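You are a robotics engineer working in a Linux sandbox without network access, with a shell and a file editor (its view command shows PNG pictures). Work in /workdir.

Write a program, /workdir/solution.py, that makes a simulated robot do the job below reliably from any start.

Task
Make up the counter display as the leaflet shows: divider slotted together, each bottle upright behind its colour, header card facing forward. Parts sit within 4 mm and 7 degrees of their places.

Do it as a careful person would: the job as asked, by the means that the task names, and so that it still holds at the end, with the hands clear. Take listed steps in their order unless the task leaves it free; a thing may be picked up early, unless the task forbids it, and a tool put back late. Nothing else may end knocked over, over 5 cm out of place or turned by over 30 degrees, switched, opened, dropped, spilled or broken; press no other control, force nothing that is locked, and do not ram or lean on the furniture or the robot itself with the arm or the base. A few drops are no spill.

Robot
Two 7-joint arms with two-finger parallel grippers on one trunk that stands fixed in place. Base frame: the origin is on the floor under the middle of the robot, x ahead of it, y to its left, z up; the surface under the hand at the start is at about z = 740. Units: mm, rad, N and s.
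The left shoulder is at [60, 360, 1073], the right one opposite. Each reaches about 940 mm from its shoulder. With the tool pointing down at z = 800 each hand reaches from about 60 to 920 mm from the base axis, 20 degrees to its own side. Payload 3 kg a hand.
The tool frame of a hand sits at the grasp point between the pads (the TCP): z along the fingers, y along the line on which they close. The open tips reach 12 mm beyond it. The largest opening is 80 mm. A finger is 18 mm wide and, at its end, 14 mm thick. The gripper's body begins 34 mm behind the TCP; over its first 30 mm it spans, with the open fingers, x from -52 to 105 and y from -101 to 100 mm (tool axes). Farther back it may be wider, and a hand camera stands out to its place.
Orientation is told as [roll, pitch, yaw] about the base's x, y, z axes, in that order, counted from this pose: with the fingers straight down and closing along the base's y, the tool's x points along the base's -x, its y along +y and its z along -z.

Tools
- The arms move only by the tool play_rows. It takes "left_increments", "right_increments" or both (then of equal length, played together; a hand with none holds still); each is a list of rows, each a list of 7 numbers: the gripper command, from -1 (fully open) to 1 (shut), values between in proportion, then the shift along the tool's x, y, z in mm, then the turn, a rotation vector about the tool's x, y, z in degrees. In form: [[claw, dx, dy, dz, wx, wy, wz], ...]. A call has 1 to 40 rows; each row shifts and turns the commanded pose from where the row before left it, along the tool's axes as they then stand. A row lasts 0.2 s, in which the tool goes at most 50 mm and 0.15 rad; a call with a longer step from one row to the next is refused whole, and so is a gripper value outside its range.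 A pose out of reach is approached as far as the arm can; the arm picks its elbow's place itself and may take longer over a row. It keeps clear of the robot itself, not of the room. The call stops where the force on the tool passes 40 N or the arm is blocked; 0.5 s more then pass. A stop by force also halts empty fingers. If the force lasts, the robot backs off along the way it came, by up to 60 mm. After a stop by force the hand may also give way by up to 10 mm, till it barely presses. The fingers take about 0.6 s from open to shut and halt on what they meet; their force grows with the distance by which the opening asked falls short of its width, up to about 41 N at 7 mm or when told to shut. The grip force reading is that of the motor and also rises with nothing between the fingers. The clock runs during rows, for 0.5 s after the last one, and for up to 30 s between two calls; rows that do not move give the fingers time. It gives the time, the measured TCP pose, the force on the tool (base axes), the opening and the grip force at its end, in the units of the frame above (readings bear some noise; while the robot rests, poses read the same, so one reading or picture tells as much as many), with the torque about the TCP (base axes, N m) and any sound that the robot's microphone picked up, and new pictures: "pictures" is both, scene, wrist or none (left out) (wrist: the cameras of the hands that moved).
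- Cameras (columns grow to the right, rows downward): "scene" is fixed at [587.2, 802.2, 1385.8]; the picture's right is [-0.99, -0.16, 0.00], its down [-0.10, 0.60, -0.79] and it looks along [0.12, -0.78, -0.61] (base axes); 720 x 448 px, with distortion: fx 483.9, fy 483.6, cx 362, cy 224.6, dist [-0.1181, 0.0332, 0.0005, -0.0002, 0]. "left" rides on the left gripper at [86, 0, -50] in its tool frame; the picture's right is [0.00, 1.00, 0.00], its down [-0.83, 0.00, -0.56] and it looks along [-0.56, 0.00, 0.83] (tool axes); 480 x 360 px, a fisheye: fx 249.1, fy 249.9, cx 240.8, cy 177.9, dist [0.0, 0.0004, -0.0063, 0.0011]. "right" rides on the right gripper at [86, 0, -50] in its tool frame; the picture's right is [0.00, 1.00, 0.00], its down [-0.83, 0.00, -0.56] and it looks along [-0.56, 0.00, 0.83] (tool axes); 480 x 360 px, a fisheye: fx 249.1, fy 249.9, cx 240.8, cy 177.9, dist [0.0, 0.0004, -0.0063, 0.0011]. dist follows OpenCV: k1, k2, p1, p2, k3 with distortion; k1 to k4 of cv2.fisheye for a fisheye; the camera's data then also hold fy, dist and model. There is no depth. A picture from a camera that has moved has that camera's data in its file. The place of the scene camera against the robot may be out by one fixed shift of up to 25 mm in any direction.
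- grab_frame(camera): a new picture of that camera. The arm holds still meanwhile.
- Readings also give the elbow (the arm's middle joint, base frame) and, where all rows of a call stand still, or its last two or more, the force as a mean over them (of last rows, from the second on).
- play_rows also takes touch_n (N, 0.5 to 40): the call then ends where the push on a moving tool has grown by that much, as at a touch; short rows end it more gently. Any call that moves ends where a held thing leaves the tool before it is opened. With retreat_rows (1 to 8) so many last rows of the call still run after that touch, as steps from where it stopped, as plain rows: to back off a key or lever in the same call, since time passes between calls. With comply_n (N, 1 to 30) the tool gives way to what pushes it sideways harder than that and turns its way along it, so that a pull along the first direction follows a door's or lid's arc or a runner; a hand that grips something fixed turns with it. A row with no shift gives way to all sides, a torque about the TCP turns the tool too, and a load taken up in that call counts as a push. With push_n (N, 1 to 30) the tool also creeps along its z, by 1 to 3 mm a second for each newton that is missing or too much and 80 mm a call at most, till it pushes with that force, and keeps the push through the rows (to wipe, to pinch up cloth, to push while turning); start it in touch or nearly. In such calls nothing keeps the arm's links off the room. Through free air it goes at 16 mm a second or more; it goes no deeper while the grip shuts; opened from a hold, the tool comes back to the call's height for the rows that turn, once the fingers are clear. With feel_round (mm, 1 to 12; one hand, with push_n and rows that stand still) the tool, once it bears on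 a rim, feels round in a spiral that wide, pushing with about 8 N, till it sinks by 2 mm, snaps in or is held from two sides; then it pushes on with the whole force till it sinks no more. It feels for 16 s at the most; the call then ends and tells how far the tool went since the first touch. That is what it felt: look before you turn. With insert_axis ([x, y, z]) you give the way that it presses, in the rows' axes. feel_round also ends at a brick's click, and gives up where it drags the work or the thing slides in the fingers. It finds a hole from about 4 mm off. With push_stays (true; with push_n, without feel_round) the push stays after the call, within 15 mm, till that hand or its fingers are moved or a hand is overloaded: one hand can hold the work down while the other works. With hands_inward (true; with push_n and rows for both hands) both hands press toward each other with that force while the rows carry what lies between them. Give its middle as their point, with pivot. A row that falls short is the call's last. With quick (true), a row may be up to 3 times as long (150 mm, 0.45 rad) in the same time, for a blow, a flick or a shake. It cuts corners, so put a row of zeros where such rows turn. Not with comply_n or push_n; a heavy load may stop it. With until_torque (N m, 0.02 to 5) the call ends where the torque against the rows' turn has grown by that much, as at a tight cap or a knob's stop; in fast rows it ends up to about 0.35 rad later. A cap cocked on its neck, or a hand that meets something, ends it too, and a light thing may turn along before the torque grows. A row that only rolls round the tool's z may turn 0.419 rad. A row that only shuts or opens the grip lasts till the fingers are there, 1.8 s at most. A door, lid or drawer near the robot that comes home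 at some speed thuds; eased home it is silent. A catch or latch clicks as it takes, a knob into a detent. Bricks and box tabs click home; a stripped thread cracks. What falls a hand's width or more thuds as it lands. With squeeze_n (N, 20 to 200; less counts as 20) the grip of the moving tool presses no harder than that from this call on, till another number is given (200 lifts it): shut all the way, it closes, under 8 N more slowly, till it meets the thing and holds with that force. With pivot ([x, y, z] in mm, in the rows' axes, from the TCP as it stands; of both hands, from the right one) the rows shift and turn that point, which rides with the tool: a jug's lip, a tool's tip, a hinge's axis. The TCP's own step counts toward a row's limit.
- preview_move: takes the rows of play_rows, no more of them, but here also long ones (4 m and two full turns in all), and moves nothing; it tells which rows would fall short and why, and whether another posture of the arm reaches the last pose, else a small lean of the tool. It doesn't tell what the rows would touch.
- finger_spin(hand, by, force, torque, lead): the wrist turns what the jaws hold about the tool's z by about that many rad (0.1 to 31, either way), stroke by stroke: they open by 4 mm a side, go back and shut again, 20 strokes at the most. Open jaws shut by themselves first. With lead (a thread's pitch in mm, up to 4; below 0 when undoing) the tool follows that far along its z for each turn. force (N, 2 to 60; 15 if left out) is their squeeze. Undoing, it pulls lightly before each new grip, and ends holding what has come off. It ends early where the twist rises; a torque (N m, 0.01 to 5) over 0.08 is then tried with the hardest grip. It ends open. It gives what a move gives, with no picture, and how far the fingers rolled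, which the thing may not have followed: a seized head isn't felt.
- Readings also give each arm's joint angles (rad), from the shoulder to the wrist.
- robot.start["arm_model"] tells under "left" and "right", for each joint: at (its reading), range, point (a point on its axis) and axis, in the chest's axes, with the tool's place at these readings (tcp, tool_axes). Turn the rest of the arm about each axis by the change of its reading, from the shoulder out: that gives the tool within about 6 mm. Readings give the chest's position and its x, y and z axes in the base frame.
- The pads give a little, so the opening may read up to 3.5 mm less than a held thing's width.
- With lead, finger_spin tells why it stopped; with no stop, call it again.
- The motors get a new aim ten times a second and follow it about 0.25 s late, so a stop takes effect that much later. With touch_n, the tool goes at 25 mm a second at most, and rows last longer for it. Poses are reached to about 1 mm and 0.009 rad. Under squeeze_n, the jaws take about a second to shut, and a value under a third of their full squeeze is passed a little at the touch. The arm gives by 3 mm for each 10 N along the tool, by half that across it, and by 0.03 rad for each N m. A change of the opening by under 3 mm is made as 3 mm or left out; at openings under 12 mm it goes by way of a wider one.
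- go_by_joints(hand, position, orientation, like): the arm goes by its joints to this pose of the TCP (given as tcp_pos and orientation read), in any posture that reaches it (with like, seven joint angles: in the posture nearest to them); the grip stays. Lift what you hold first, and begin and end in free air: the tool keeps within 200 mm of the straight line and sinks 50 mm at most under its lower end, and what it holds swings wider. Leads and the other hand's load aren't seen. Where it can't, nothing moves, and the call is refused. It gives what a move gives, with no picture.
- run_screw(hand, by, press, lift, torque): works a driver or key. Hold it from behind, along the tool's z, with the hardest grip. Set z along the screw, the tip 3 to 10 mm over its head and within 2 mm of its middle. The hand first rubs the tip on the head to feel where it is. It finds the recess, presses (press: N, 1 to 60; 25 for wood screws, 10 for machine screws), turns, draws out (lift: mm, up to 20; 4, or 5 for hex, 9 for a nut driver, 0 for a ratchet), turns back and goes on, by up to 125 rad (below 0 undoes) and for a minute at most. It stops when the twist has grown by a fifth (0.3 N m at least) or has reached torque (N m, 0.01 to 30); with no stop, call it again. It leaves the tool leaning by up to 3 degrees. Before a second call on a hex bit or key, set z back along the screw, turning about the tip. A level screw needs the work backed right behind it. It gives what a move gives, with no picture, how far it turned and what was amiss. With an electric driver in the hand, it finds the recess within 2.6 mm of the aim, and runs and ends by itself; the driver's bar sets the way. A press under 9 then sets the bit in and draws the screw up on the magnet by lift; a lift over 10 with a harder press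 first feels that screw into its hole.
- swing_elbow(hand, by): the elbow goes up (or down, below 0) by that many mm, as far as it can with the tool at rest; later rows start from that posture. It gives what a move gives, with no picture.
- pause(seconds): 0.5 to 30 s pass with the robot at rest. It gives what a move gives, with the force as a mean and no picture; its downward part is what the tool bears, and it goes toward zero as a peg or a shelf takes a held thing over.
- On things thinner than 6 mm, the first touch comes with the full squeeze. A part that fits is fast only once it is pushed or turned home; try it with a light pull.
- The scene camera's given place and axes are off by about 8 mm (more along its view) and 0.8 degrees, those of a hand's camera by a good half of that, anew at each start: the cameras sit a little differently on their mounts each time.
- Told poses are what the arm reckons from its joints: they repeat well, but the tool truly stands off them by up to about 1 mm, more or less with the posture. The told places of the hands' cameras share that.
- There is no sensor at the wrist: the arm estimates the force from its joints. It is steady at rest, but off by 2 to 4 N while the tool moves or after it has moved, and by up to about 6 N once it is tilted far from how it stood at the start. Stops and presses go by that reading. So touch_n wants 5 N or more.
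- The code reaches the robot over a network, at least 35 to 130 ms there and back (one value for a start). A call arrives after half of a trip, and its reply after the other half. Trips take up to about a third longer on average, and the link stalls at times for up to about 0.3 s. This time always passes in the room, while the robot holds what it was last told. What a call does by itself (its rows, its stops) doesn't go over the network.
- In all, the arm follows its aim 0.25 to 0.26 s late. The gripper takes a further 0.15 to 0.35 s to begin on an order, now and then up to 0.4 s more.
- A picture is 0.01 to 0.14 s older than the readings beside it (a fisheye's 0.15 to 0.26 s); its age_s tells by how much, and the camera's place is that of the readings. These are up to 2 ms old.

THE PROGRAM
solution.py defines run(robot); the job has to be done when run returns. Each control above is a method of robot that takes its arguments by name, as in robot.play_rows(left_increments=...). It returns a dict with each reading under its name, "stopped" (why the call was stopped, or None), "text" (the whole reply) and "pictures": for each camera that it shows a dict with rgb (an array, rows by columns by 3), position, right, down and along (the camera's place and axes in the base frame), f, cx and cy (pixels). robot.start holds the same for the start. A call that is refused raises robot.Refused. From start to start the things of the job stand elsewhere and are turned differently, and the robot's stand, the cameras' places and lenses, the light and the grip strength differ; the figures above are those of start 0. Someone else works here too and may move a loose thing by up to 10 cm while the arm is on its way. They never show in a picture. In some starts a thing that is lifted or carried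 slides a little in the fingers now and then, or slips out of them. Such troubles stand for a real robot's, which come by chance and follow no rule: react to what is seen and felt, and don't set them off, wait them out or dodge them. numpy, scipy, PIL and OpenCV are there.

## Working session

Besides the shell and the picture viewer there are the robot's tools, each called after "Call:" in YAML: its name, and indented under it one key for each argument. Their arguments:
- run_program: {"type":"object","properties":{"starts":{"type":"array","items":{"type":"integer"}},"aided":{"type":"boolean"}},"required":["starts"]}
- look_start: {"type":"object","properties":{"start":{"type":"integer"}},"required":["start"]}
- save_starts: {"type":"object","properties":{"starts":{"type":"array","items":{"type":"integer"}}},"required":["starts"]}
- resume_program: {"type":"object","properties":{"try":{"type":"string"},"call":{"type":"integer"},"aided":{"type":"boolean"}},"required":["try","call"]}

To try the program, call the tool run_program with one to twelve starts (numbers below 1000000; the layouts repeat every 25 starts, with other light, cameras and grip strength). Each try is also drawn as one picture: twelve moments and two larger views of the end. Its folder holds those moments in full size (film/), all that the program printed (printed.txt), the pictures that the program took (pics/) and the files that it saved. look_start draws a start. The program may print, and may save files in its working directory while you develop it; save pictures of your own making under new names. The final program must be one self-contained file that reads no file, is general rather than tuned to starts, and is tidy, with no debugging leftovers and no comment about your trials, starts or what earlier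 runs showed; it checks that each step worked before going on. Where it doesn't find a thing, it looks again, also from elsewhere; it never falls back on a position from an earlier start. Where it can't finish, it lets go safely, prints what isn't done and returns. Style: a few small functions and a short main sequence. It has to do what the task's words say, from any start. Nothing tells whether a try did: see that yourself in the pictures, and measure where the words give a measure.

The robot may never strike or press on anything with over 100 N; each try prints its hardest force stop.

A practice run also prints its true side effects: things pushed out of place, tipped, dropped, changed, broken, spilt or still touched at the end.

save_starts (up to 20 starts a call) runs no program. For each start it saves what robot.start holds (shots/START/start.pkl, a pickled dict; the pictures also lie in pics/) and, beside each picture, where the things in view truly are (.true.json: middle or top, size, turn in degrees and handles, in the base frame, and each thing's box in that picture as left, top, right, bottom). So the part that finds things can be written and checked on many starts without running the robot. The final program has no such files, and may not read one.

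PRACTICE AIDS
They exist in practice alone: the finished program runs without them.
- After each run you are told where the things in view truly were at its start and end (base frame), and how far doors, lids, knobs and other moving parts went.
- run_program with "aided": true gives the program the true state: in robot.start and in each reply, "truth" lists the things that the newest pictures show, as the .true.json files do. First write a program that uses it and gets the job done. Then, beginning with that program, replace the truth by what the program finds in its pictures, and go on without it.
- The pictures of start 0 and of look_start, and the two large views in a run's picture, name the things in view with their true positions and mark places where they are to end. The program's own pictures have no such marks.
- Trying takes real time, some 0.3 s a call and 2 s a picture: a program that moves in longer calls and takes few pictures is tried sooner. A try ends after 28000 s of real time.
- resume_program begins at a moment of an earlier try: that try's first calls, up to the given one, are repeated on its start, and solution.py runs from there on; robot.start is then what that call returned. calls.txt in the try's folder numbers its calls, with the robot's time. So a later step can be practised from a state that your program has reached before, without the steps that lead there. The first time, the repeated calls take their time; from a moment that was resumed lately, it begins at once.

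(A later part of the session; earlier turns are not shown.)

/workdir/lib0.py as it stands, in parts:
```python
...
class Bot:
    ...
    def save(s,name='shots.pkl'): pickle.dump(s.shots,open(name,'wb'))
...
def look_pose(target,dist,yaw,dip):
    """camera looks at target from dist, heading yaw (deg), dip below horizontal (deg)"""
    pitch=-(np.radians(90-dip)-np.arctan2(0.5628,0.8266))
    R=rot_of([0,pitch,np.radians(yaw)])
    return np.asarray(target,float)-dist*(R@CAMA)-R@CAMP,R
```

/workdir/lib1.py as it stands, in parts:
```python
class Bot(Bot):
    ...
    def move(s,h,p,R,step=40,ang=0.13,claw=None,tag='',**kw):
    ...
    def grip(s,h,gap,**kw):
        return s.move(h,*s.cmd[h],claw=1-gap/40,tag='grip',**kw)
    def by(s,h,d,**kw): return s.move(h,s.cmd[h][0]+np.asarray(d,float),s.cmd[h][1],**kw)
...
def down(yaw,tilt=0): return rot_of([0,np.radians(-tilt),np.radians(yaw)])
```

```bash
cd /workdir && sed -n '8,200p' runs/009_start4/printed.txt | cut -c1-110 | sed 's/long divider strip//'
```

```text
 l [593. 329. 990.] e [ 0.5 -0.6  0.6] [ 0.   0.3 -0.1] F [-0.4, -0.7, 0.6] gap 19.5 0.1 t 16.3 
 l [593. 329. 908.] e [0.4 0.2 1. ] [0.2 0.2 0.2] F [-1.4, -0.6, 1.7] gap 19.5 0.1 t 17.8 
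grip l [593. 329. 908.] e [0.4 0.2 0.8] [ 0.2  0.2 -0.3] F [-1.3, -0.1, 0.4] gap 2.9 29.9 t 19.0 
    header card [593.0, 329.0, 833.0] -69.0 0 [748.0, 918.0]
 l [593. 329. 938.] e [-0.1  0.1  0.5] [ 0.2  0.2 -0.3] F [-0.2, -0.5, -0.8] gap 2.9 30.3 t 20.2 
    header card [593.0, 329.0, 863.0] -69.0 0 [778.0, 948.0]
 l [649.  350.5 938. ] e [-0.  -0.3  0.7] [ 0.2  0.2 -0.3] F [-1.1, -0.1, 1.6] gap 2.9 30.4 t 21.2 
    header card [649.0, 350.0, 863.0] -69.0 0 [778.0, 948.0]
 l [667.7 357.7 902. ] e [ 0.5 -0.3  0.3] [ 0.2  0.2 -0.3] F [-0.7, -0.1, 1.4] gap 2.9 29.6 t 23.5 
    header card [668.0, 357.0, 827.0] -69.0 0 [741.0, 912.0]
 l [681.7 363.  902. ] e [-0.1 -0.   0.2] [ 0.2  0.2 -0.3] F [-0.8, -1.1, 1.2] gap 2.9 29.7 t 24.7 
grip l [681.7 363.  902. ] e [-0.1 -0.1  0.1] [ 0.2  0.2 -0.3] F [-0.8, -1.0, 1.2] gap 30.1 0.0 t 25.8 
 l [681.7 363.  962. ] e [-0.3 -0.   0.9] [ 0.2  0.2 -0.3] F [-1.3, -0.4, -0.3] gap 30.1 0.0 t 26.8 
 l [543. 309. 990.] e [ 1.1 -0.5  0.1] [ 0.2  0.2 -0.3] F [-0.2, 0.3, 0.9] gap 19.8 0.1 t 28.9 
 l [543. 309. 800.] e [-0.2  0.   0.6] [ 0.1  0.2 -0.3] F [0.2, 0.7, 0.2] gap 19.8 0.0 t 32.2 
grip l [543. 309. 800.] e [-0.2  0.   0.6] [0.2 0.2 0.2] F [-0.3, 0.0, 0.5] gap 2.6 29.7 t 33.4 
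     [542.0, 309.0, 777.0] -69.0 0 [748.0, 806.0]
    header card [768.0, 395.0, 741.0] -69.0 90 [740.0, 743.0]
 l [543. 309. 900.] e [-0.7  0.1  0.8] [0.2 0.2 0.1] F [-0.1, -0.4, -0.1] gap 2.6 29.6 t 35.4 
 l [520.   26.5 900. ] e [-0.4 -0.5  0.2] [ 0.1  0.1 -0.2] F [0.1, 1.2, 0.7] gap 2.6 29.6 t 37.9 
 l [520.   26.5 848. ] e [-0.5  0.1  0.5] [ 0.   0.  -0.3] F [-1.2, -0.1, 0.7] gap 2.6 30.3 t 38.9 
    counter box [520.0, 31.0, 771.0] 0.0 0 [740.0, 802.0]
     [519.0, 27.0, 825.0] 0.0 0 [795.0, 854.0]
 l [518.7  26.5 853. ] e [-0.4  1.2 -0. ] [ 0.2 -0.1 -0.2] F [-1.2, 0.5, 0.3] gap 2.6 30.0 t 39.7 
 l [518.7  26.5 840. ] e [-0.8  0.1 -0. ] [ 0.2 -0.1 -0.3] F [-0.8, -0.4, 2.0] gap 2.6 30.0 t 40.8 
 l [515.2  26.5 840. ] e [0.  0.1 0.3] [ 0.2 -0.1 -0.3] F [-0.2, -0.3, 1.6] gap 2.6 29.9 t 41.9 
    counter box [519.0, 31.0, 771.0] 0.0 0 [740.0, 802.0]
     [516.0, 27.0, 817.0] 0.0 4 [781.0, 852.0]
 l [518.5  26.5 834. ] e [-0.6  0.2  0.4] [ 0.2  0.2 -0.2] F [-0.6, -0.3, 0.6] gap 2.6 29.7 t 43.5 
    counter box [518.0, 31.0, 771.0] 0.0 0 [740.0, 802.0]
     [517.0, 27.0, 811.0] 0.0 0 [782.0, 840.0]
STOP stopped in row 9 (left hand): the force on the tool changed by as much as was asked; the commanded pose n
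 l [520.   26.5 790. ] e [-0.9 -0.4  6.7] [ 0.2  0.2 -0.2] F [-0.8, 0.7, 1.5] gap 2.6 30.1 t 46.0 ["stopped in
    counter box [519.0, 30.0, 771.0] 0.0 0 [740.0, 802.0]
     [519.0, 26.0, 773.0] 0.0 0 [744.0, 802.0]
 l [519.1  26.1 801.7] e [ 0.5  0.4 -0.2] [-0.1 -0.   0.1] F [-2.3, -0.5, 1.1] gap 2.6 30.5 t 46.8 
 l [519.1  26.1 796.7] e [0.4 0.7 0.1] [-0.1  0.1  0.1] F [-1.0, -1.2, 2.0] gap 2.6 30.0 t 48.0 
     [519.0, 27.0, 773.0] 0.0 0 [744.0, 802.0]
grip l [519.1  26.1 796.7] e [0.3 0.7 0. ] [-0.1  0.1  0.1] F [-1.4, -1.3, 1.0] gap 23.7 0.2 t 49.2 
     [519.0, 27.0, 773.0] 0.0 0 [744.0, 802.0]
     [519.0, 26.0, 773.0] 0.0 0 [744.0, 802.0]
     [519.0, 26.0, 773.0] 0.0 0 [744.0, 802.0]
     [519.0, 26.0, 773.0] 0.0 0 [744.0, 802.0]
     [519.0, 26.0, 773.0] 0.0 0 [744.0, 802.0]
     [519.0, 26.0, 773.0] 0.0 0 [744.0, 802.0]
grip l [519.1  26.1 796.7] e [0.4 0.7 0.1] [-0.1  0.1  0.1] F [-1.4, -1.2, 1.1] gap 2.6 29.9 t 93.7 
 l [519.1  26.1 801.7] e [0.5 0.8 0.2] [-0.1  0.1  0.1] F [-0.6, -0.7, 0.2] gap 2.6 29.9 t 94.5 
 l [519.1  26.1 797.7] e [ 0.3  0.7 -0.8] [-0.1  0.1  0.1] F [-0.7, -0.1, 2.2] gap 2.6 29.5 t 95.4 
     [519.0, 27.0, 773.0] 0.0 0 [744.0, 802.0]
grip l [519.1  26.1 797.7] e [ 0.4  0.6 -0.7] [-0.1  0.1  0.1] F [-0.7, -0.2, 2.2] gap 23.7 0.1 t 96.6 
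     [519.0, 27.0, 773.0] 0.0 0 [744.0, 802.0]
     [519.0, 27.0, 773.0] 0.0 0 [744.0, 802.0]
     [519.0, 27.0, 773.0] 0.0 0 [744.0, 802.0]
     [519.0, 27.0, 773.0] 0.0 0 [744.0, 802.0]
     [519.0, 27.0, 773.0] 0.0 0 [744.0, 802.0]
     [519.0, 27.0, 773.0] 0.0 0 [744.0, 802.0]
grip l [519.1  26.1 797.7] e [ 0.4  0.6 -0.7] [-0.1  0.1  0.1] F [-0.6, -0.1, 2.2] gap 2.6 29.6 t 140.8 
 l [519.1  26.1 801.7] e [ 0.1  0.9 -0.3] [-0.3 -0.3  0.1] F [0.1, -0.4, 1.5] gap 2.6 30.0 t 141.5 
 l [519.1  26.1 797.7] e [0.5 0.8 0. ] [-0.3 -0.3 -0. ] F [-0.4, -0.6, 1.9] gap 2.6 29.9 t 142.5 
     [519.0, 27.0, 774.0] 0.0 0 [744.0, 803.0]
grip l [519.1  26.1 797.7] e [0.5 0.9 0. ] [-0.3 -0.3  0.1] F [-0.4, -0.5, 1.8] gap 23.7 0.1 t 143.5 
     [519.0, 27.0, 773.0] 0.0 0 [744.0, 802.0]
     [519.0, 27.0, 773.0] 0.0 0 [744.0, 802.0]
     [519.0, 27.0, 773.0] 0.0 0 [744.0, 802.0]
     [519.0, 27.0, 773.0] 0.0 0 [744.0, 802.0]
     [519.0, 27.0, 773.0] 0.0 0 [744.0, 802.0]
     [519.0, 27.0, 773.0] 0.0 0 [744.0, 802.0]
grip l [519.1  26.1 797.7] e [0.5 0.9 0. ] [-0.3 -0.3  0.1] F [-0.5, -0.6, 1.8] gap 2.6 29.9 t 187.6 
 l [519.1  26.1 801.7] e [ 0.1  0.9 -0.5] [-0.  -0.1  0.1] F [-1.1, 0.0, 0.0] gap 2.6 29.4 t 188.4 
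 l [519.1  26.1 797.7] e [0.7 1.  0. ] [-0.  -0.2  0.1] F [-1.0, 0.7, 1.2] gap 2.6 29.4 t 189.3 
     [519.0, 27.0, 773.0] 0.0 1 [744.0, 802.0]
grip l [519.1  26.1 797.7] e [0.7 1.  0. ] [-0.  -0.2  0.1] F [-0.5, 0.7, 0.5] gap 23.7 0.0 t 190.5 
     [519.0, 32.0, 773.0] 0.0 11 [744.0, 802.0]
     [519.0, 32.0, 773.0] 0.0 11 [744.0, 802.0]
     [519.0, 32.0, 773.0] 0.0 11 [744.0, 802.0]
     [519.0, 32.0, 773.0] 0.0 11 [744.0, 802.0]
     [519.0, 32.0, 773.0] 0.0 11 [744.0, 802.0]
     [519.0, 32.0, 773.0] 0.0 11 [744.0, 802.0]
grip l [519.1  26.1 797.7] e [0.7 1.  0. ] [-0.  -0.2  0.1] F [-0.6, 0.8, 0.4] gap 2.6 30.5 t 234.7 
 l [519.1  26.1 801.7] e [0.6 0.8 0. ] [-0.3  0.   0. ] F [-0.8, -0.8, -0.3] gap 2.6 30.3 t 235.4 
 l [519.1  26.1 797.7] e [0.6 0.5 0.1] [-0.4 -0.2  0.1] F [0.0, -1.2, 3.4] gap 2.6 30.4 t 236.4 
     [519.0, 27.0, 773.0] 0.0 1 [744.0, 802.0]
grip l [519.1  26.1 797.7] e [0.5 0.7 0.1] [-0.2 -0.   0.1] F [-0.5, -0.1, 1.2] gap 23.7 0.1 t 237.6 
     [519.0, 32.0, 773.0] 0.0 10 [744.0, 802.0]
     [519.0, 32.0, 773.0] 0.0 9 [744.0, 802.0]
     [519.0, 32.0, 773.0] 0.0 9 [744.0, 802.0]
     [519.0, 32.0, 773.0] 0.0 9 [744.0, 802.0]
     [519.0, 32.0, 773.0] 0.0 9 [744.0, 802.0]
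     [519.0, 32.0, 773.0] 0.0 9 [744.0, 802.0]
grip l [519.1  26.1 797.7] e [0.6 0.6 0.2] [-0.2 -0.   0.1] F [-0.4, -0.1, 1.2] gap 2.6 30.1 t 281.7 
 l [519.1  26.1 801.7] e [ 0.5  0.8 -0.3] [-0.1 -0.1  0.1] F [-0.8, -1.1, -0.1] gap 2.6 29.8 t 282.5 
 l [519.1  26.1 798.7] e [0.4 0.9 0.1] [-0.1 -0.1 -0. ] F [-0.9, -1.0, 0.3] gap 2.6 30.2 t 283.4 
     [519.0, 27.0, 774.0] 0.0 0 [745.0, 803.0]
grip l [519.1  26.1 798.7] e [0.4 1.  0.1] [-0.1 -0.1 -0. ] F [-0.9, -0.9, 0.4] gap 23.7 0.0 t 284.6 
     [519.0, 26.0, 773.0] 0.0 1 [744.0, 802.0]
     [519.0, 27.0, 773.0] 0.0 1 [744.0, 802.0]
     [519.0, 27.0, 773.0] 0.0 1 [744.0, 802.0]
     [519.0, 27.0, 773.0] 0.0 1 [744.0, 802.0]
     [519.0, 27.0, 773.0] 0.0 1 [744.0, 802.0]
     [519.0, 27.0, 773.0] 0.0 1 [744.0, 802.0]
grip l [519.1  26.1 798.7] e [0.5 0.9 0.1] [-0.1 -0.1 -0. ] F [-0.9, -1.0, 0.4] gap 2.6 30.0 t 328.8 
 l [519.1  26.1 801.7] e [0.3 1.  0. ] [-0.1 -0.1 -0. ] F [-0.2, -0.6, -0.1] gap 2.6 29.7 t 329.5 
 l [519.1  26.1 795.7] e [0.8 0.7 3. ] [ 0.  -0.1  0. ] F [-2.3, 0.6, 7.3] gap 2.6 30.3 t 330.7 
     [519.0, 27.0, 773.0] 0.0 0 [744.0, 802.0]
grip l [519.1  26.1 795.7] e [0.8 0.7 3. ] [-0.1 -0.1 -0. ] F [-0.6, -0.5, 0.2] gap 23.7 0.2 t 332.3 
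     [519.0, 28.0, 773.0] 0.0 1 [744.0, 802.0]
     [519.0, 26.0, 773.0] 0.0 1 [744.0, 802.0]
     [519.0, 27.0, 773.0] 0.0 1 [744.0, 802.0]
     [519.0, 27.0, 773.0] 0.0 1 [744.0, 802.0]
     [519.0, 27.0, 773.0] 0.0 1 [744.0, 802.0]
     [519.0, 27.0, 773.0] 0.0 1 [744.0, 802.0]
grip l [519.1  26.1 795.7] e [0.8 0.7 3. ] [-0.1 -0.1 -0. ] F [-0.6, -0.5, 0.1] gap 2.6 30.3 t 376.4 
```

```bash
cd /workdir && cat > ex6.py <<'E'
def run(robot):
    b=Bot(robot)
    try: go(b)
    finally: b.save()
def go(b):
    T={}
    def snap(h,tag):
        r=b.r.grab_frame(camera=h); c=dict(r['pictures'][h]); c['tag']=tag;c['cam']=h
        c['read']={k:v for k,v in b.last.items() if k not in('pictures','truth')}; c['truth']=r.get('truth'); b.shots.append(c)
        for t in r.get('truth') or []: T[(t['name'],tuple(t['centre']))]=t
    def eye(p,yaw,dip):
        q,R=look_pose(p,0,yaw,dip); return q,R
    b.move('left',[400,520,1100],down(0)); b.move('right',[400,-520,1100],down(0))
    for h,pts in (('right',[(480,-200),(720,-330)]),('left',[(480,130),(720,260)])):
        for x,y in pts:
            b.move(h,*eye([x,y,1170],0,72)); snap(h,'survey')
        b.move(h,[400,520 if h=='left' else -520,1100],down(0))
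    box=[t for t in T.values() if 'box' in t['name']][0]; c=np.array(box['centre'])
    for h,sy,yaws in (('left',360,[30,-60,-150]),('right',-360,[-30,60,150])):
        d=c[:2]-[60,sy]; n=np.linalg.norm(d); p=np.array([60,sy])+d*min(1,770/n)
        b.move(h,[*p,1000],down(0))
        for yaw in yaws:
            b.move(h,[*p,935],down(yaw)); snap(h,'cal')
        b.move(h,[*p,1000],down(yaws[1]))
        if h=='right':
            bs=sorted([t for t in T.values() if 'bottle' in t['name'] and 'purple' not in t['name']],key=lambda t:t['centre'][0])
            for t in bs[:2]:
                q=np.array(t['centre'][:2])
                b.move(h,[*q,1000],down(0)); b.move(h,[*q,890],down(0)); snap(h,'above '+t['name'])
            q=np.array(bs[0]['centre'][:2])
            b.move(h,[*q,890],down(0),claw=-0.2); b.move(h,[*q,829],down(0),step=20); snap(h,'at')
            b.grip(h,0); snap(h,'gripped'); b.by(h,[0,0,120]); snap(h,'lifted'); b.by(h,[0,0,-112]); b.by(h,[0,0,-12],step=3,touch_n=5); b.grip(h,48); b.by(h,[0,0,100])
            b.move(h,*look_pose([*q,797],150,0,20)) if 0 else None
        b.move(h,[400,520 if h=='left' else -520,1100],down(0))
E
cat lib0.py lib1.py ex6.py > solution.py
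```

```text
(no output)
```

Call:
run_program:
  starts: [100,101,102,103,104,105,106,107,108,109,113,122]
  aided: true

```text
start 100: the program ran to its end; ended at 80 s after 47 calls; force stops 0; side effects: none; picture: runs/010_start100/film.png
truly, at the start (base frame, mm): counter box middle [808.0, 113.0, 771.0], turned -12.0 degrees; long divider strip middle [765.0, 358.0, 777.0], turned -76.0 degrees; short divider strip middle [605.0, 318.0, 777.0], turned -76.0 degrees; short divider strip middle [659.0, 332.0, 777.0], turned -76.0 degrees; short divider strip middle [712.0, 345.0, 777.0], turned -76.0 degrees; header card middle [817.0, 371.0, 833.0], turned -76.0 degrees; blue display bottle middle [670.0, -41.0, 797.0], turned -144.0 degrees; white display bottle middle [588.0, -137.0, 797.0], turned -75.0 degrees; pink display bottle middle [623.0, -311.0, 797.0], turned -90.0 degrees; orange display bottle middle [734.0, -136.0, 797.0], turned -116.0 degrees; blue display bottle middle [740.0, -295.0, 797.0], turned -93.0 degrees; white display bottle middle [889.0, -102.0, 797.0], turned -61.0 degrees; orange display bottle middle [860.0, -213.0, 797.0], turned -103.0 degrees; pink display bottle middle [904.0, -302.0, 797.0], turned -80.0 degrees; purple display bottle middle [725.0, -232.0, 797.0], turned -67.0 degrees; strip stand middle [712.0, 345.0, 752.0], turned -76.0 degrees
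truly, at the end (base frame, mm): counter box middle [808.0, 113.0, 771.0], turned -12.0 degrees; long divider strip middle [765.0, 358.0, 777.0], turned -76.0 degrees; short divider strip middle [605.0, 318.0, 777.0], turned -76.0 degrees; short divider strip middle [659.0, 332.0, 777.0], turned -76.0 degrees; short divider strip middle [712.0, 345.0, 777.0], turned -76.0 degrees; header card middle [817.0, 371.0, 833.0], turned -76.0 degrees; blue display bottle middle [670.0, -41.0, 797.0], turned -144.0 degrees; white display bottle middle [588.0, -137.0, 797.0], turned -75.0 degrees; pink display bottle middle [623.0, -311.0, 797.0], turned -90.0 degrees; orange display bottle middle [734.0, -136.0, 797.0], turned -116.0 degrees; blue display bottle middle [740.0, -295.0, 797.0], turned -93.0 degrees; white display bottle middle [889.0, -102.0, 797.0], turned -61.0 degrees; orange display bottle middle [860.0, -213.0, 797.0], turned -103.0 degrees; pink display bottle middle [904.0, -302.0, 797.0], turned -80.0 degrees
.2] gap 80.0 0.1 t 23.6 
 l [ 791.2  118.6 1000. ] e [-34.5 -19.4  -2.7] [ 0.3  0.1 -0.1] F [0.5, -1.0, -1.4] gap 80.0 0.2 t 27.3 
 l [791.2 118.6 935. ] e [-34.6 -19.1  -1.2] [-0.1 -0.1  0.2] F [0.2, -1.8, -1.2] gap 80.0 0.0 t 28.9 
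 l [791.2 118.6 935. ] e [-36.  -19.3  -1.9] [-0.   0.1  0.2] F [0.6, -1.7, -0.6] gap 80.0 0.1 t 32.9 
 l [791.2 118.6 935. ] e [-35.9 -19.   -2. ] [-0.1  0.1 -0. ] F [2.0, -0.1, -1.1] gap 80.0 0.1 t 36.2 
 l [ 791.2  118.6 1000. ] e [-35.7 -19.1  -1.4] [-0.1  0.2  0.2] F [0.0, -0.4, -1.7] gap 80.0 0.0 t 39.5 
 l [ 400.  520. 1100.] e [-35.3 -19.5  -0.4] [-0.1  0.2  0.1] F [0.4, -0.6, -0.3] gap 80.0 0.2 t 43.8 
 r [ 710.8   51.5 1000. ] e [-27.9  15.6   0.1] [-0.1 -0.1 -0.1] F [1.3, 0.4, -1.1] gap 80.0 0.0 t 48.7 
 r [710.8  51.5 935. ] e [-27.7  15.   -0.3] [-0.1  0.1 -0.1] F [0.0, 0.8, 0.5] gap 80.0 0.0 t 50.3 
 r [710.8  51.5 935. ] e [-27.6  15.4   0.1] [-0.1 -0.1  0.1] F [-0.6, 0.7, -0.7] gap 80.0 0.0 t 53.5 
 r [710.8  51.5 935. ] e [-27.8  14.9  -0.3] [ 0.  -0.2 -0.1] F [0.6, 0.1, -0.5] gap 80.0 0.0 t 56.8 
 r [ 710.8   51.5 1000. ] e [-28.2  15.5   0.4] [ 0.2 -0.2 -0.1] F [0.7, -0.4, -1.4] gap 80.0 0.0 t 60.0 
 r [ 588. -137. 1000.] e [-28.7  15.   -0.6] [-0.1 -0.4 -0.2] F [0.8, 1.7, -0.5] gap 80.0 0.0 t 62.4 
 r [ 588. -137.  890.] e [-28.5  15.6  -0.7] [ 0.   0.  -0.1] F [1.2, 0.2, 0.6] gap 80.0 0.0 t 63.5 
 r [ 623. -311. 1000.] e [-28.5  15.   -0.3] [ 0.2 -0.  -0.1] F [0.8, 1.1, -0.9] gap 80.0 0.1 t 65.3 
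 r [ 623. -311.  890.] e [-28.   15.3  -0.5] [-0.  -0.1 -0.1] F [0.5, 1.0, 1.4] gap 80.0 0.1 t 66.5 
 r [ 588. -137.  890.] e [-28.6  14.8  -1.1] [-0.1 -0.1 -0.2] F [1.3, -0.5, -1.4] gap 48.0 0.1 t 68.2 
 r [ 588. -137.  829.] e [-28.   15.7  -0.9] [ 0.   0.  -0.1] F [0.0, 0.1, -0.3] gap 48.0 0.1 t 69.5 
grip r [ 588. -137.  829.] e [-28.3  15.   -0.7] [ 0.  -0.1  0. ] F [0.1, 0.4, -0.6] gap 0.0 28.9 t 70.9 
 r [ 588. -137.  949.] e [-28.7  15.   -0.5] [ 0.1 -0.1 -0.1] F [1.0, 0.5, 0.1] gap 0.0 29.3 t 72.2 
 r [ 588. -137.  837.] e [-28.4  15.5  -0.3] [ 0.   0.  -0.1] F [1.4, -1.0, 0.3] gap 0.0 29.5 t 73.4 
 r [ 588. -137.  825.] e [-28.3  15.1  -0.7] [ 0.  -0.1  0. ] F [-0.3, -0.3, 1.2] gap 0.0 29.5 t 74.8 
grip r [ 588. -137.  825.] e [-28.3  15.1  -0.6] [ 0.  -0.1  0. ] F [-0.1, -0.3, 1.1] gap 48.3 0.1 t 75.9 
 r [ 588. -137.  925.] e [-28.7  15.3   0. ] [ 0.  -0.1  0. ] F [1.4, 0.3, -1.2] gap 48.3 0.0 t 77.1 
 r [ 400. -520. 1100.] e [-30.1  15.7  -1. ] [ 0.3 -0.3  0. ] F [0.0, 2.4, -1.6] gap 48.3 0.0 t 80.1

start 101: the program ran to its end; ended at 80 s after 47 calls; force stops 0; side effects: none; picture: runs/010_start101/film.png
truly, at the start (base frame, mm): counter box middle [808.0, 72.0, 771.0], turned -19.0 degrees; long divider strip middle [784.0, 254.0, 777.0], turned -75.0 degrees; short divider strip middle [624.0, 211.0, 777.0], turned -75.0 degrees; short divider strip middle [677.0, 225.0, 777.0], turned -75.0 degrees; short divider strip middle [731.0, 240.0, 777.0], turned -75.0 degrees; header card middle [835.0, 268.0, 833.0], turned -75.0 degrees; blue display bottle middle [764.0, -75.0, 797.0], turned 147.0 degrees; white display bottle middle [656.0, -202.0, 797.0], turned -86.0 degrees; pink display bottle middle [565.0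, -374.0, 797.0], turned -99.0 degrees; orange display bottle middle [670.0, -98.0, 797.0], turned -97.0 degrees; blue display bottle middle [693.0, -419.0, 797.0], turned -62.0 degrees; white display bottle middle [846.0, -209.0, 797.0], turned -87.0 degrees; orange display bottle middle [733.0, -186.0, 797.0], turned -128.0 degrees; pink display bottle middle [887.0, -395.0, 797.0], turned -47.0 degrees; strip stand middle [731.0, 240.0, 752.0], turned -75.0 degrees; purple display bottle middle [725.0, -282.0, 797.0], turned -67.0 degrees
truly, at the end (base frame, mm): counter box middle [808.0, 72.0, 771.0], turned -19.0 degrees; long divider strip middle [784.0, 254.0, 777.0], turned -75.0 degrees; short divider strip middle [624.0, 211.0, 777.0], turned -75.0 degrees; short divider strip middle [677.0, 225.0, 777.0], turned -75.0 degrees; short divider strip middle [731.0, 240.0, 777.0], turned -75.0 degrees; header card middle [835.0, 268.0, 833.0], turned -75.0 degrees; blue display bottle middle [764.0, -75.0, 797.0], turned 147.0 degrees; white display bottle middle [656.0, -202.0, 797.0], turned -86.0 degrees; pink display bottle middle [565.0, -374.0, 797.0], turned -99.0 degrees; orange display bottle middle [670.0, -98.0, 797.0], turned -97.0 degrees; blue display bottle middle [693.0, -419.0, 797.0], turned -62.0 degrees; white display bottle middle [846.0, -209.0, 797.0], turned -87.0 degrees; orange display bottle middle [733.0, -186.0, 797.0], turned -128.0 degrees; pink display bottle middle [887.0, -395.0, 797.0], turned -47.0 degrees
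80.0 0.1 t 24.3 
 l [ 778.6   83.3 1000. ] e [-37.1 -17.3  -1.3] [ 0.1  0.3 -0.1] F [0.8, -1.8, -2.9] gap 80.0 0.1 t 27.9 
 l [778.6  83.3 935. ] e [-37.5 -17.8  -1.2] [-0.2  0.   0.2] F [-1.6, -3.2, -0.9] gap 80.0 0.0 t 29.5 
 l [778.6  83.3 935. ] e [-37.3 -17.3  -1.4] [ 0.   0.  -0.1] F [0.5, -1.5, -3.6] gap 80.0 0.0 t 32.8 
 l [778.6  83.3 935. ] e [-36.7 -17.8  -1. ] [-0.2  0.  -0. ] F [-0.2, -3.3, -1.7] gap 80.0 0.0 t 36.0 
 l [ 778.6   83.3 1000. ] e [-37.  -18.1  -1.1] [0.  0.2 0.2] F [-0.1, -1.2, -2.7] gap 80.0 0.0 t 39.5 
 l [ 400.  520. 1100.] e [-36.5 -18.7  -0.3] [-0.1  0.3 -0.2] F [-0.1, -2.4, -1.7] gap 80.0 0.0 t 43.8 
 r [ 726.8   25.1 1000. ] e [-28.4  15.7  -0.1] [-0.2  0.1  0.1] F [0.7, -0.1, -0.2] gap 80.0 0.0 t 47.8 
 r [726.8  25.1 935. ] e [-28.4  15.7  -0.3] [-0.1  0.3 -0. ] F [-0.1, 1.6, -0.9] gap 80.0 0.1 t 49.4 
 r [726.8  25.1 935. ] e [-28.   15.6  -0.7] [-0.1  0.1  0.1] F [0.7, 1.0, -0.6] gap 80.0 0.0 t 52.7 
 r [726.8  25.1 935. ] e [-28.1  16.   -0.4] [-0.2  0.1  0.1] F [0.4, 1.1, -1.7] gap 80.0 0.1 t 56.0 
 r [ 726.8   25.1 1000. ] e [-28.6  15.8  -0.6] [-0.1  0.1 -0.1] F [0.0, 0.0, -1.3] gap 80.0 0.1 t 59.3 
 r [ 565. -374. 1000.] e [-28.7  15.9  -0.8] [ 0.  -0.3  0. ] F [1.0, 1.8, -0.8] gap 80.0 0.1 t 62.1 
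 r [ 565. -374.  890.] e [-28.9  16.1   0. ] [-0.2 -0.2  0.2] F [-0.2, 0.8, 0.4] gap 80.0 0.1 t 63.2 
 r [ 656. -202. 1000.] e [-28.5  15.9  -1. ] [-0.3 -0.1  0.1] F [-0.3, -0.2, -1.7] gap 80.0 0.0 t 65.1 
 r [ 656. -202.  890.] e [-28.8  16.3  -0.1] [-0.2 -0.2  0.2] F [0.3, 0.7, 0.8] gap 80.0 0.1 t 66.3 
 r [ 565. -374.  890.] e [-29.1  15.8  -0.6] [ 0.3 -0.1 -0.1] F [-0.7, 1.1, -0.3] gap 48.1 0.0 t 68.0 
 r [ 565. -374.  829.] e [-28.1  16.1  -0.2] [ 0.1  0.1 -0.1] F [0.2, -0.1, 0.2] gap 48.1 0.0 t 69.3 
grip r [ 565. -374.  829.] e [-28.2  15.9  -0.3] [ 0.1  0.1 -0.1] F [0.2, -0.2, -0.1] gap 0.0 25.9 t 71.0 
 r [ 565. -374.  949.] e [-28.4  16.1  -0.7] [ 0.2 -0.  -0.1] F [0.0, 1.5, -1.2] gap 0.0 26.0 t 72.3 
 r [ 565. -374.  837.] e [-28.9  15.8  -0.8] [ 0.1  0.1 -0.1] F [0.5, 0.7, -1.4] gap 0.0 25.7 t 73.7 
 r [ 565. -374.  825.] e [-28.1  16.2  -0.4] [ 0.1  0.1 -0.1] F [-0.3, 1.5, -0.7] gap 0.0 25.7 t 75.1 
grip r [ 565. -374.  825.] e [-28.2  16.2  -0.5] [ 0.1  0.1 -0.1] F [-0.3, 1.5, -0.7] gap 48.5 0.0 t 76.3 
 r [ 565. -374.  925.] e [-28.4  15.9  -0.1] [ 0.1 -0.  -0.1] F [0.1, 1.0, -1.5] gap 48.5 0.0 t 77.4 
 r [ 400. -520. 1100.] e [-28.6  17.2  -0.8] [ 0.3 -0.1 -0.1] F [-0.1, 1.0, -0.9] gap 48.5 0.0 t 79.6

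start 102: the program ran to its end; ended at 79 s after 47 calls; force stops 0; side effects: none; picture: runs/010_start102/film.png
truly, at the start (base frame, mm): counter box middle [770.0, -114.0, 771.0], turned 15.0 degrees; long divider strip middle [820.0, 210.0, 777.0], turned -85.0 degrees; short divider strip middle [655.0, 195.0, 777.0], turned -85.0 degrees; short divider strip middle [710.0, 200.0, 777.0], turned -85.0 degrees; short divider strip middle [765.0, 205.0, 777.0], turned -85.0 degrees; header card middle [873.0, 214.0, 833.0], turned -85.0 degrees; blue display bottle middle [752.0, -237.0, 797.0], turned -97.0 degrees; white display bottle middle [598.0, -310.0, 797.0], turned 24.0 degrees; pink display bottle middle [599.0, -452.0, 797.0], turned -126.0 degrees; orange display bottle middle [601.0, -182.0, 797.0], turned -135.0 degrees; blue display bottle middle [680.0, -464.0, 797.0], turned 173.0 degrees; white display bottle middle [825.0, -241.0, 797.0], turned -92.0 degrees; orange display bottle middle [746.0, -302.0, 797.0], turned -76.0 degrees; pink display bottle middle [777.0, -476.0, 797.0], turned -35.0 degrees; strip stand middle [765.0, 205.0, 752.0], turned -85.0 degrees; purple display bottle middle [725.0, -382.0, 797.0], turned -67.0 degrees
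truly, at the end (base frame, mm): counter box middle [770.0, -114.0, 771.0], turned 15.0 degrees; long divider strip middle [820.0, 210.0, 777.0], turned -85.0 degrees; short divider strip middle [655.0, 195.0, 777.0], turned -85.0 degrees; short divider strip middle [710.0, 200.0, 777.0], turned -85.0 degrees; short divider strip middle [765.0, 205.0, 777.0], turned -85.0 degrees; header card middle [873.0, 214.0, 833.0], turned -85.0 degrees; blue display bottle middle [752.0, -237.0, 797.0], turned -97.0 degrees; white display bottle middle [598.0, -310.0, 797.0], turned 24.0 degrees; pink display bottle middle [599.0, -452.0, 797.0], turned -126.0 degrees; orange display bottle middle [601.0, -182.0, 797.0], turned -135.0 degrees; blue display bottle middle [680.0, -464.0, 797.0], turned 173.0 degrees; white display bottle middle [825.0, -241.0, 797.0], turned -92.0 degrees; orange display bottle middle [746.0, -302.0, 797.0], turned -76.0 degrees; pink display bottle middle [777.0, -476.0, 797.0], turned -35.0 degrees
-1.3, -0.7] gap 80.1 0.0 t 23.6 
 l [ 700.4  -67.5 1000. ] e [-35.6 -20.   -2.5] [ 0.   0.1 -0.1] F [-0.5, -2.2, -0.9] gap 80.1 0.0 t 27.8 
 l [700.4 -67.5 935. ] e [-35.  -18.9  -1.2] [-0.1  0.1  0.4] F [-2.3, -0.6, -0.6] gap 80.1 0.0 t 29.5 
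 l [700.4 -67.5 935. ] e [-35.1 -19.5  -1.7] [-0.1 -0.2  0.1] F [-0.5, -0.9, -0.4] gap 80.1 0.1 t 32.9 
 l [700.4 -67.5 935. ] e [-34.9 -19.   -0.9] [-0.  -0.2 -0.1] F [-0.1, -1.8, -1.5] gap 80.1 0.0 t 36.2 
 l [ 700.4  -67.5 1000. ] e [-34.8 -19.3  -1.9] [-0.1 -0.1  0.2] F [-1.2, -2.1, -0.3] gap 80.1 0.0 t 39.5 
 l [ 400.  520. 1100.] e [-36.2 -19.5  -1.7] [ 0.  -0.2  0.2] F [-0.6, -1.5, -0.2] gap 80.1 0.1 t 43.7 
 r [ 770. -114. 1000.] e [-28.9  16.2   1.2] [-0.1  0.2 -0.1] F [-0.6, -0.6, 1.1] gap 80.1 0.1 t 47.1 
 r [ 770. -114.  935.] e [-28.7  15.9   0.7] [ 0.   0.3 -0.1] F [0.3, 0.6, 1.6] gap 80.1 0.0 t 48.8 
 r [ 770. -114.  935.] e [-28.5  15.2   0.7] [-0.1  0.1 -0. ] F [1.2, 0.1, 1.5] gap 80.1 0.1 t 52.0 
 r [ 770. -114.  935.] e [-28.7  15.    0.2] [-0.   0.2  0.1] F [0.4, 0.3, 2.1] gap 80.1 0.0 t 55.4 
 r [ 770. -114. 1000.] e [-28.8  15.7   0.4] [ 0.1  0.2 -0.1] F [-0.9, -0.5, 0.6] gap 80.1 0.2 t 58.7 
 r [ 598. -310. 1000.] e [-29.1  14.9   0.3] [-0.1 -0.2 -0.3] F [0.4, 0.5, 0.8] gap 80.1 0.1 t 61.2 
 r [ 598. -310.  890.] e [-29.   15.8   0.6] [ 0.1  0.1 -0. ] F [-0.6, -0.1, 1.9] gap 80.1 0.1 t 62.4 
 r [ 599. -452. 1000.] e [-29.   15.    0.4] [0.3 0.  0. ] F [0.4, 0.4, 0.6] gap 80.1 0.0 t 64.1 
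 r [ 599. -452.  890.] e [-28.9  15.6   0.6] [ 0.1  0.1 -0. ] F [-0.4, -0.4, 2.6] gap 80.1 0.0 t 65.3 
 r [ 598. -310.  890.] e [-29.1  15.2   0.8] [ 0.   0.1 -0.1] F [-0.4, -1.2, 0.7] gap 48.0 0.0 t 66.8 
 r [ 598. -310.  829.] e [-28.8  15.2   0.4] [ 0.1  0.1 -0. ] F [0.7, -0.8, 2.5] gap 48.0 0.0 t 68.2 
grip r [ 598. -310.  829.] e [-28.9  15.2   0.5] [ 0.1  0.1 -0. ] F [0.8, -0.7, 2.2] gap 0.0 28.4 t 69.8 
 r [ 598. -310.  949.] e [-28.8  15.1   0.9] [0.2 0.  0. ] F [0.4, -0.9, 1.8] gap 0.0 27.9 t 71.1 
 r [ 598. -310.  837.] e [-29.1  15.4   0.9] [ 0.1  0.1 -0. ] F [0.1, 0.1, 1.8] gap 0.0 27.5 t 72.4 
 r [ 598. -310.  825.] e [-29.   15.5   0.8] [ 0.1  0.1 -0. ] F [0.2, -0.2, 0.8] gap 0.0 28.1 t 73.8 
grip r [ 598. -310.  825.] e [-29.1  15.5   0.9] [ 0.1  0.1 -0. ] F [0.0, -0.2, 1.0] gap 47.7 0.2 t 75.4 
 r [ 598. -310.  925.] e [-28.9  15.3   1.2] [ 0.2 -0.  -0.1] F [0.5, -0.4, 0.8] gap 47.7 0.0 t 76.6 
 r [ 400. -520. 1100.] e [-29.3  16.5   0. ] [ 0.3 -0.1  0. ] F [0.6, -0.1, 1.7] gap 47.7 0.0 t 79.0

start 103: the program ran to its end; ended at 81 s after 47 calls; force stops 0; side effects: none; picture: runs/010_start103/film.png
truly, at the start (base frame, mm): counter box middle [620.0, 122.0, 771.0], turned 101.0 degrees; long divider strip middle [747.0, 333.0, 777.0], turned -87.0 degrees; short divider strip middle [582.0, 324.0, 777.0], turned -87.0 degrees; short divider strip middle [637.0, 327.0, 777.0], turned -87.0 degrees; short divider strip middle [692.0, 330.0, 777.0], turned -87.0 degrees; header card middle [800.0, 336.0, 833.0], turned -87.0 degrees; blue display bottle middle [496.0, -132.0, 797.0], turned -148.0 degrees; white display bottle middle [488.0, -215.0, 797.0], turned -98.0 degrees; pink display bottle middle [509.0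, -339.0, 797.0], turned -86.0 degrees; orange display bottle middle [639.0, -82.0, 797.0], turned -100.0 degrees; blue display bottle middle [575.0, -327.0, 797.0], turned -89.0 degrees; white display bottle middle [720.0, -70.0, 797.0], turned -100.0 degrees; orange display bottle middle [715.0, -258.0, 797.0], turned -112.0 degrees; pink display bottle middle [774.0, -321.0, 797.0], turned -95.0 degrees; purple display bottle middle [575.0, -232.0, 797.0], turned -67.0 degrees; strip stand middle [692.0, 330.0, 752.0], turned -87.0 degrees
truly, at the end (base frame, mm): counter box middle [620.0, 122.0, 771.0], turned 101.0 degrees; long divider strip middle [747.0, 333.0, 777.0], turned -87.0 degrees; short divider strip middle [582.0, 324.0, 777.0], turned -87.0 degrees; short divider strip middle [637.0, 327.0, 777.0], turned -87.0 degrees; short divider strip middle [692.0, 330.0, 777.0], turned -87.0 degrees; header card middle [800.0, 336.0, 833.0], turned -87.0 degrees; blue display bottle middle [496.0, -132.0, 797.0], turned -148.0 degrees; white display bottle middle [488.0, -215.0, 797.0], turned -98.0 degrees; pink display bottle middle [509.0, -339.0, 797.0], turned -86.0 degrees; orange display bottle middle [639.0, -82.0, 797.0], turned -100.0 degrees; blue display bottle middle [575.0, -327.0, 797.0], turned -89.0 degrees; white display bottle middle [720.0, -70.0, 797.0], turned -100.0 degrees; orange display bottle middle [715.0, -258.0, 797.0], turned -112.0 degrees; pink display bottle middle [774.0, -321.0, 797.0], turned -95.0 degrees
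.   -0.6] [-0.  -0.2 -0.1] F [-0.4, 0.2, -0.9] gap 79.9 0.0 t 24.9 
 l [ 620.  122. 1000.] e [-36.1 -17.8  -0.2] [ 0.1 -0.  -0.1] F [-0.5, 2.1, -1.2] gap 79.9 0.1 t 28.7 
 l [620. 122. 935.] e [-36.4 -17.5   0.5] [ 0.1  0.2 -0.1] F [-0.1, 0.7, 0.2] gap 79.9 0.1 t 30.2 
 l [620. 122. 935.] e [-36.9 -18.   -0.3] [0.1 0.3 0.2] F [-1.0, 1.1, 0.5] gap 79.9 0.1 t 34.3 
 l [620. 122. 935.] e [-36.4 -18.3  -0.3] [-0.   0.3 -0. ] F [-1.7, 1.6, 0.0] gap 79.9 0.1 t 37.7 
 l [ 620.  122. 1000.] e [-35.9 -18.4  -0.1] [ 0.1 -0.2  0.1] F [0.3, 0.2, -0.8] gap 79.9 0.0 t 41.1 
 l [ 400.  520. 1100.] e [-37.8 -18.2  -0.1] [-0.   0.1  0.2] F [0.2, 0.6, -0.1] gap 79.9 0.1 t 44.1 
 r [ 620.  122. 1000.] e [-27.9  12.8  -0.7] [ 0.  -0.1  0.2] F [-1.8, -0.9, -1.2] gap 79.9 0.2 t 49.0 
 r [620. 122. 935.] e [-28.7  14.   -1.3] [-0.   0.2 -0. ] F [-0.7, 0.3, -0.1] gap 79.9 0.1 t 51.4 
 r [620. 122. 935.] e [-27.9  13.6  -1.3] [-0.3  0.  -0. ] F [0.1, -1.1, 0.2] gap 79.9 0.0 t 54.7 
 r [620. 122. 935.] e [-28.3  14.   -1.5] [-0.2  0.1  0. ] F [-0.5, -0.2, 0.0] gap 79.9 0.0 t 58.0 
 r [ 620.  122. 1000.] e [-28.5  14.2  -1. ] [ 0.2  0.2 -0.2] F [-1.1, -0.7, -0.3] gap 79.9 0.0 t 61.2 
 r [ 488. -215. 1000.] e [-29.3  13.5  -1.7] [ 0.2 -0.1 -0.2] F [-1.0, 0.7, -0.1] gap 79.9 0.0 t 63.8 
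 r [ 488. -215.  890.] e [-29.5  14.6  -1.6] [-0.1  0.1  0. ] F [-2.0, -1.8, -0.1] gap 79.9 0.0 t 65.0 
 r [ 496. -132. 1000.] e [-29.1  14.8  -1.2] [-0.1  0.   0. ] F [-0.6, -0.4, -1.1] gap 79.9 0.2 t 66.5 
 r [ 496. -132.  890.] e [-29.2  14.6  -1.2] [0.  0.1 0. ] F [0.0, 0.5, 1.1] gap 79.9 0.0 t 67.7 
 r [ 488. -215.  890.] e [-29.3  14.4  -1.6] [0.1 0.  0. ] F [-1.0, 0.1, 0.2] gap 47.9 0.0 t 69.0 
 r [ 488. -215.  829.] e [-28.7  14.4  -1.1] [0.  0.  0.1] F [-2.3, 1.8, -1.7] gap 47.9 0.1 t 70.3 
grip r [ 488. -215.  829.] e [-28.7  14.   -1.2] [0. 0. 0.] F [-2.5, 1.3, -1.5] gap 0.0 28.7 t 72.0 
 r [ 488. -215.  949.] e [-29.2  14.   -1.8] [0.1 0.  0. ] F [-0.2, -1.6, -1.7] gap 0.0 28.5 t 73.3 
 r [ 488. -215.  837.] e [-29.2  14.6  -1.3] [-0.1  0.1  0. ] F [-1.2, 0.0, -0.4] gap 0.0 28.9 t 74.6 
 r [ 488. -215.  825.] e [-29.1  14.6  -1.6] [0.  0.1 0. ] F [-1.3, -1.1, -0.4] gap 0.0 29.0 t 76.0 
grip r [ 488. -215.  825.] e [-29.1  14.7  -1.5] [0.  0.  0.1] F [-1.3, -1.0, -0.3] gap 48.5 0.1 t 77.2 
 r [ 488. -215.  925.] e [-29.   15.   -1.7] [0.1 0.  0.1] F [-1.5, -1.1, -0.8] gap 48.5 0.1 t 78.4 
 r [ 400. -520. 1100.] e [-29.9  14.3  -1.3] [ 0.1 -0.1  0.1] F [-0.7, -0.4, -0.8] gap 48.5 0.0 t 81.0

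start 104: the program ran to its end; ended at 80 s after 47 calls; force stops 0; side effects: none; picture: runs/010_start104/film.png
truly, at the start (base frame, mm): counter box middle [605.0, -41.0, 771.0], turned 46.0 degrees; long divider strip middle [543.0, 309.0, 777.0], turned -69.0 degrees; short divider strip middle [390.0, 249.0, 777.0], turned -69.0 degrees; short divider strip middle [441.0, 269.0, 777.0], turned -69.0 degrees; short divider strip middle [492.0, 289.0, 777.0], turned -69.0 degrees; header card middle [593.0, 329.0, 833.0], turned -69.0 degrees; blue display bottle middle [461.0, -109.0, 797.0], turned -119.0 degrees; white display bottle middle [428.0, -226.0, 797.0], turned -87.0 degrees; pink display bottle middle [421.0, -295.0, 797.0], turned -119.0 degrees; orange display bottle middle [500.0, -200.0, 797.0], turned -114.0 degrees; blue display bottle middle [500.0, -402.0, 797.0], turned -100.0 degrees; white display bottle middle [620.0, -204.0, 797.0], turned -118.0 degrees; orange display bottle middle [679.0, -297.0, 797.0], turned -113.0 degrees; pink display bottle middle [666.0, -390.0, 797.0], turned 55.0 degrees; purple display bottle middle [525.0, -282.0, 797.0], turned -67.0 degrees; strip stand middle [492.0, 289.0, 752.0], turned -69.0 degrees
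truly, at the end (base frame, mm): counter box middle [605.0, -41.0, 771.0], turned 46.0 degrees; long divider strip middle [543.0, 309.0, 777.0], turned -69.0 degrees; short divider strip middle [390.0, 249.0, 777.0], turned -69.0 degrees; short divider strip middle [441.0, 269.0, 777.0], turned -69.0 degrees; short divider strip middle [492.0, 289.0, 777.0], turned -69.0 degrees; header card middle [593.0, 329.0, 833.0], turned -69.0 degrees; blue display bottle middle [461.0, -109.0, 797.0], turned -119.0 degrees; white display bottle middle [428.0, -226.0, 797.0], turned -87.0 degrees; pink display bottle middle [421.0, -295.0, 797.0], turned -119.0 degrees; orange display bottle middle [500.0, -200.0, 797.0], turned -114.0 degrees; blue display bottle middle [500.0, -402.0, 797.0], turned -100.0 degrees; white display bottle middle [620.0, -204.0, 797.0], turned -118.0 degrees; orange display bottle middle [679.0, -297.0, 797.0], turned -113.0 degrees; pink display bottle middle [666.0, -390.0, 797.0], turned 55.0 degrees; purple display bottle middle [525.0, -282.0, 797.0], turned -67.0 degrees; strip stand middle [492.0, 289.0, 752.0], turned -69.0 degrees
35.7 -17.5  -2.1] [-0.1 -0.1  0.1] F [-0.7, -1.3, -0.7] gap 80.1 0.0 t 25.6 
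 l [ 605.  -41. 1000.] e [-35.7 -18.1  -0.1] [0.2 0.1 0.2] F [-1.7, -0.4, -0.1] gap 80.1 0.0 t 29.4 
 l [605. -41. 935.] e [-36.2 -18.6  -0.3] [-0.2  0.  -0.1] F [-0.3, -0.9, -1.2] gap 80.1 0.1 t 31.8 
 l [605. -41. 935.] e [-35.7 -18.5  -0.2] [ 0.2 -0.1 -0.1] F [-2.8, -0.8, -1.3] gap 80.1 0.1 t 35.0 
 l [605. -41. 935.] e [-35.7 -18.2  -1. ] [-0.1  0.1  0.1] F [-1.7, -1.1, -0.6] gap 80.1 0.0 t 38.3 
 l [ 605.  -41. 1000.] e [-35.7 -17.7   0.3] [-0.2 -0.2  0. ] F [-1.5, -1.2, -1.0] gap 80.1 0.1 t 41.6 
 l [ 400.  520. 1100.] e [-36.1 -19.4  -1.4] [-0.2 -0.2  0.1] F [-0.2, -1.6, -0.3] gap 80.1 0.1 t 46.1 
 r [ 605.  -41. 1000.] e [-28.3  14.6   0.2] [0.  0.  0.1] F [1.4, -0.2, -0.1] gap 80.1 0.1 t 49.5 
 r [605. -41. 935.] e [-28.4  13.8  -0.2] [ 0.1  0.1 -0.3] F [0.4, 0.1, 1.2] gap 80.1 0.1 t 51.1 
 r [605. -41. 935.] e [-28.5  13.9  -0.1] [-0.2 -0.  -0. ] F [2.0, -1.0, 1.5] gap 80.1 0.1 t 54.5 
 r [605. -41. 935.] e [-28.2  14.1  -0.7] [-0.2 -0.1  0.1] F [1.3, 0.3, 0.9] gap 80.1 0.0 t 57.8 
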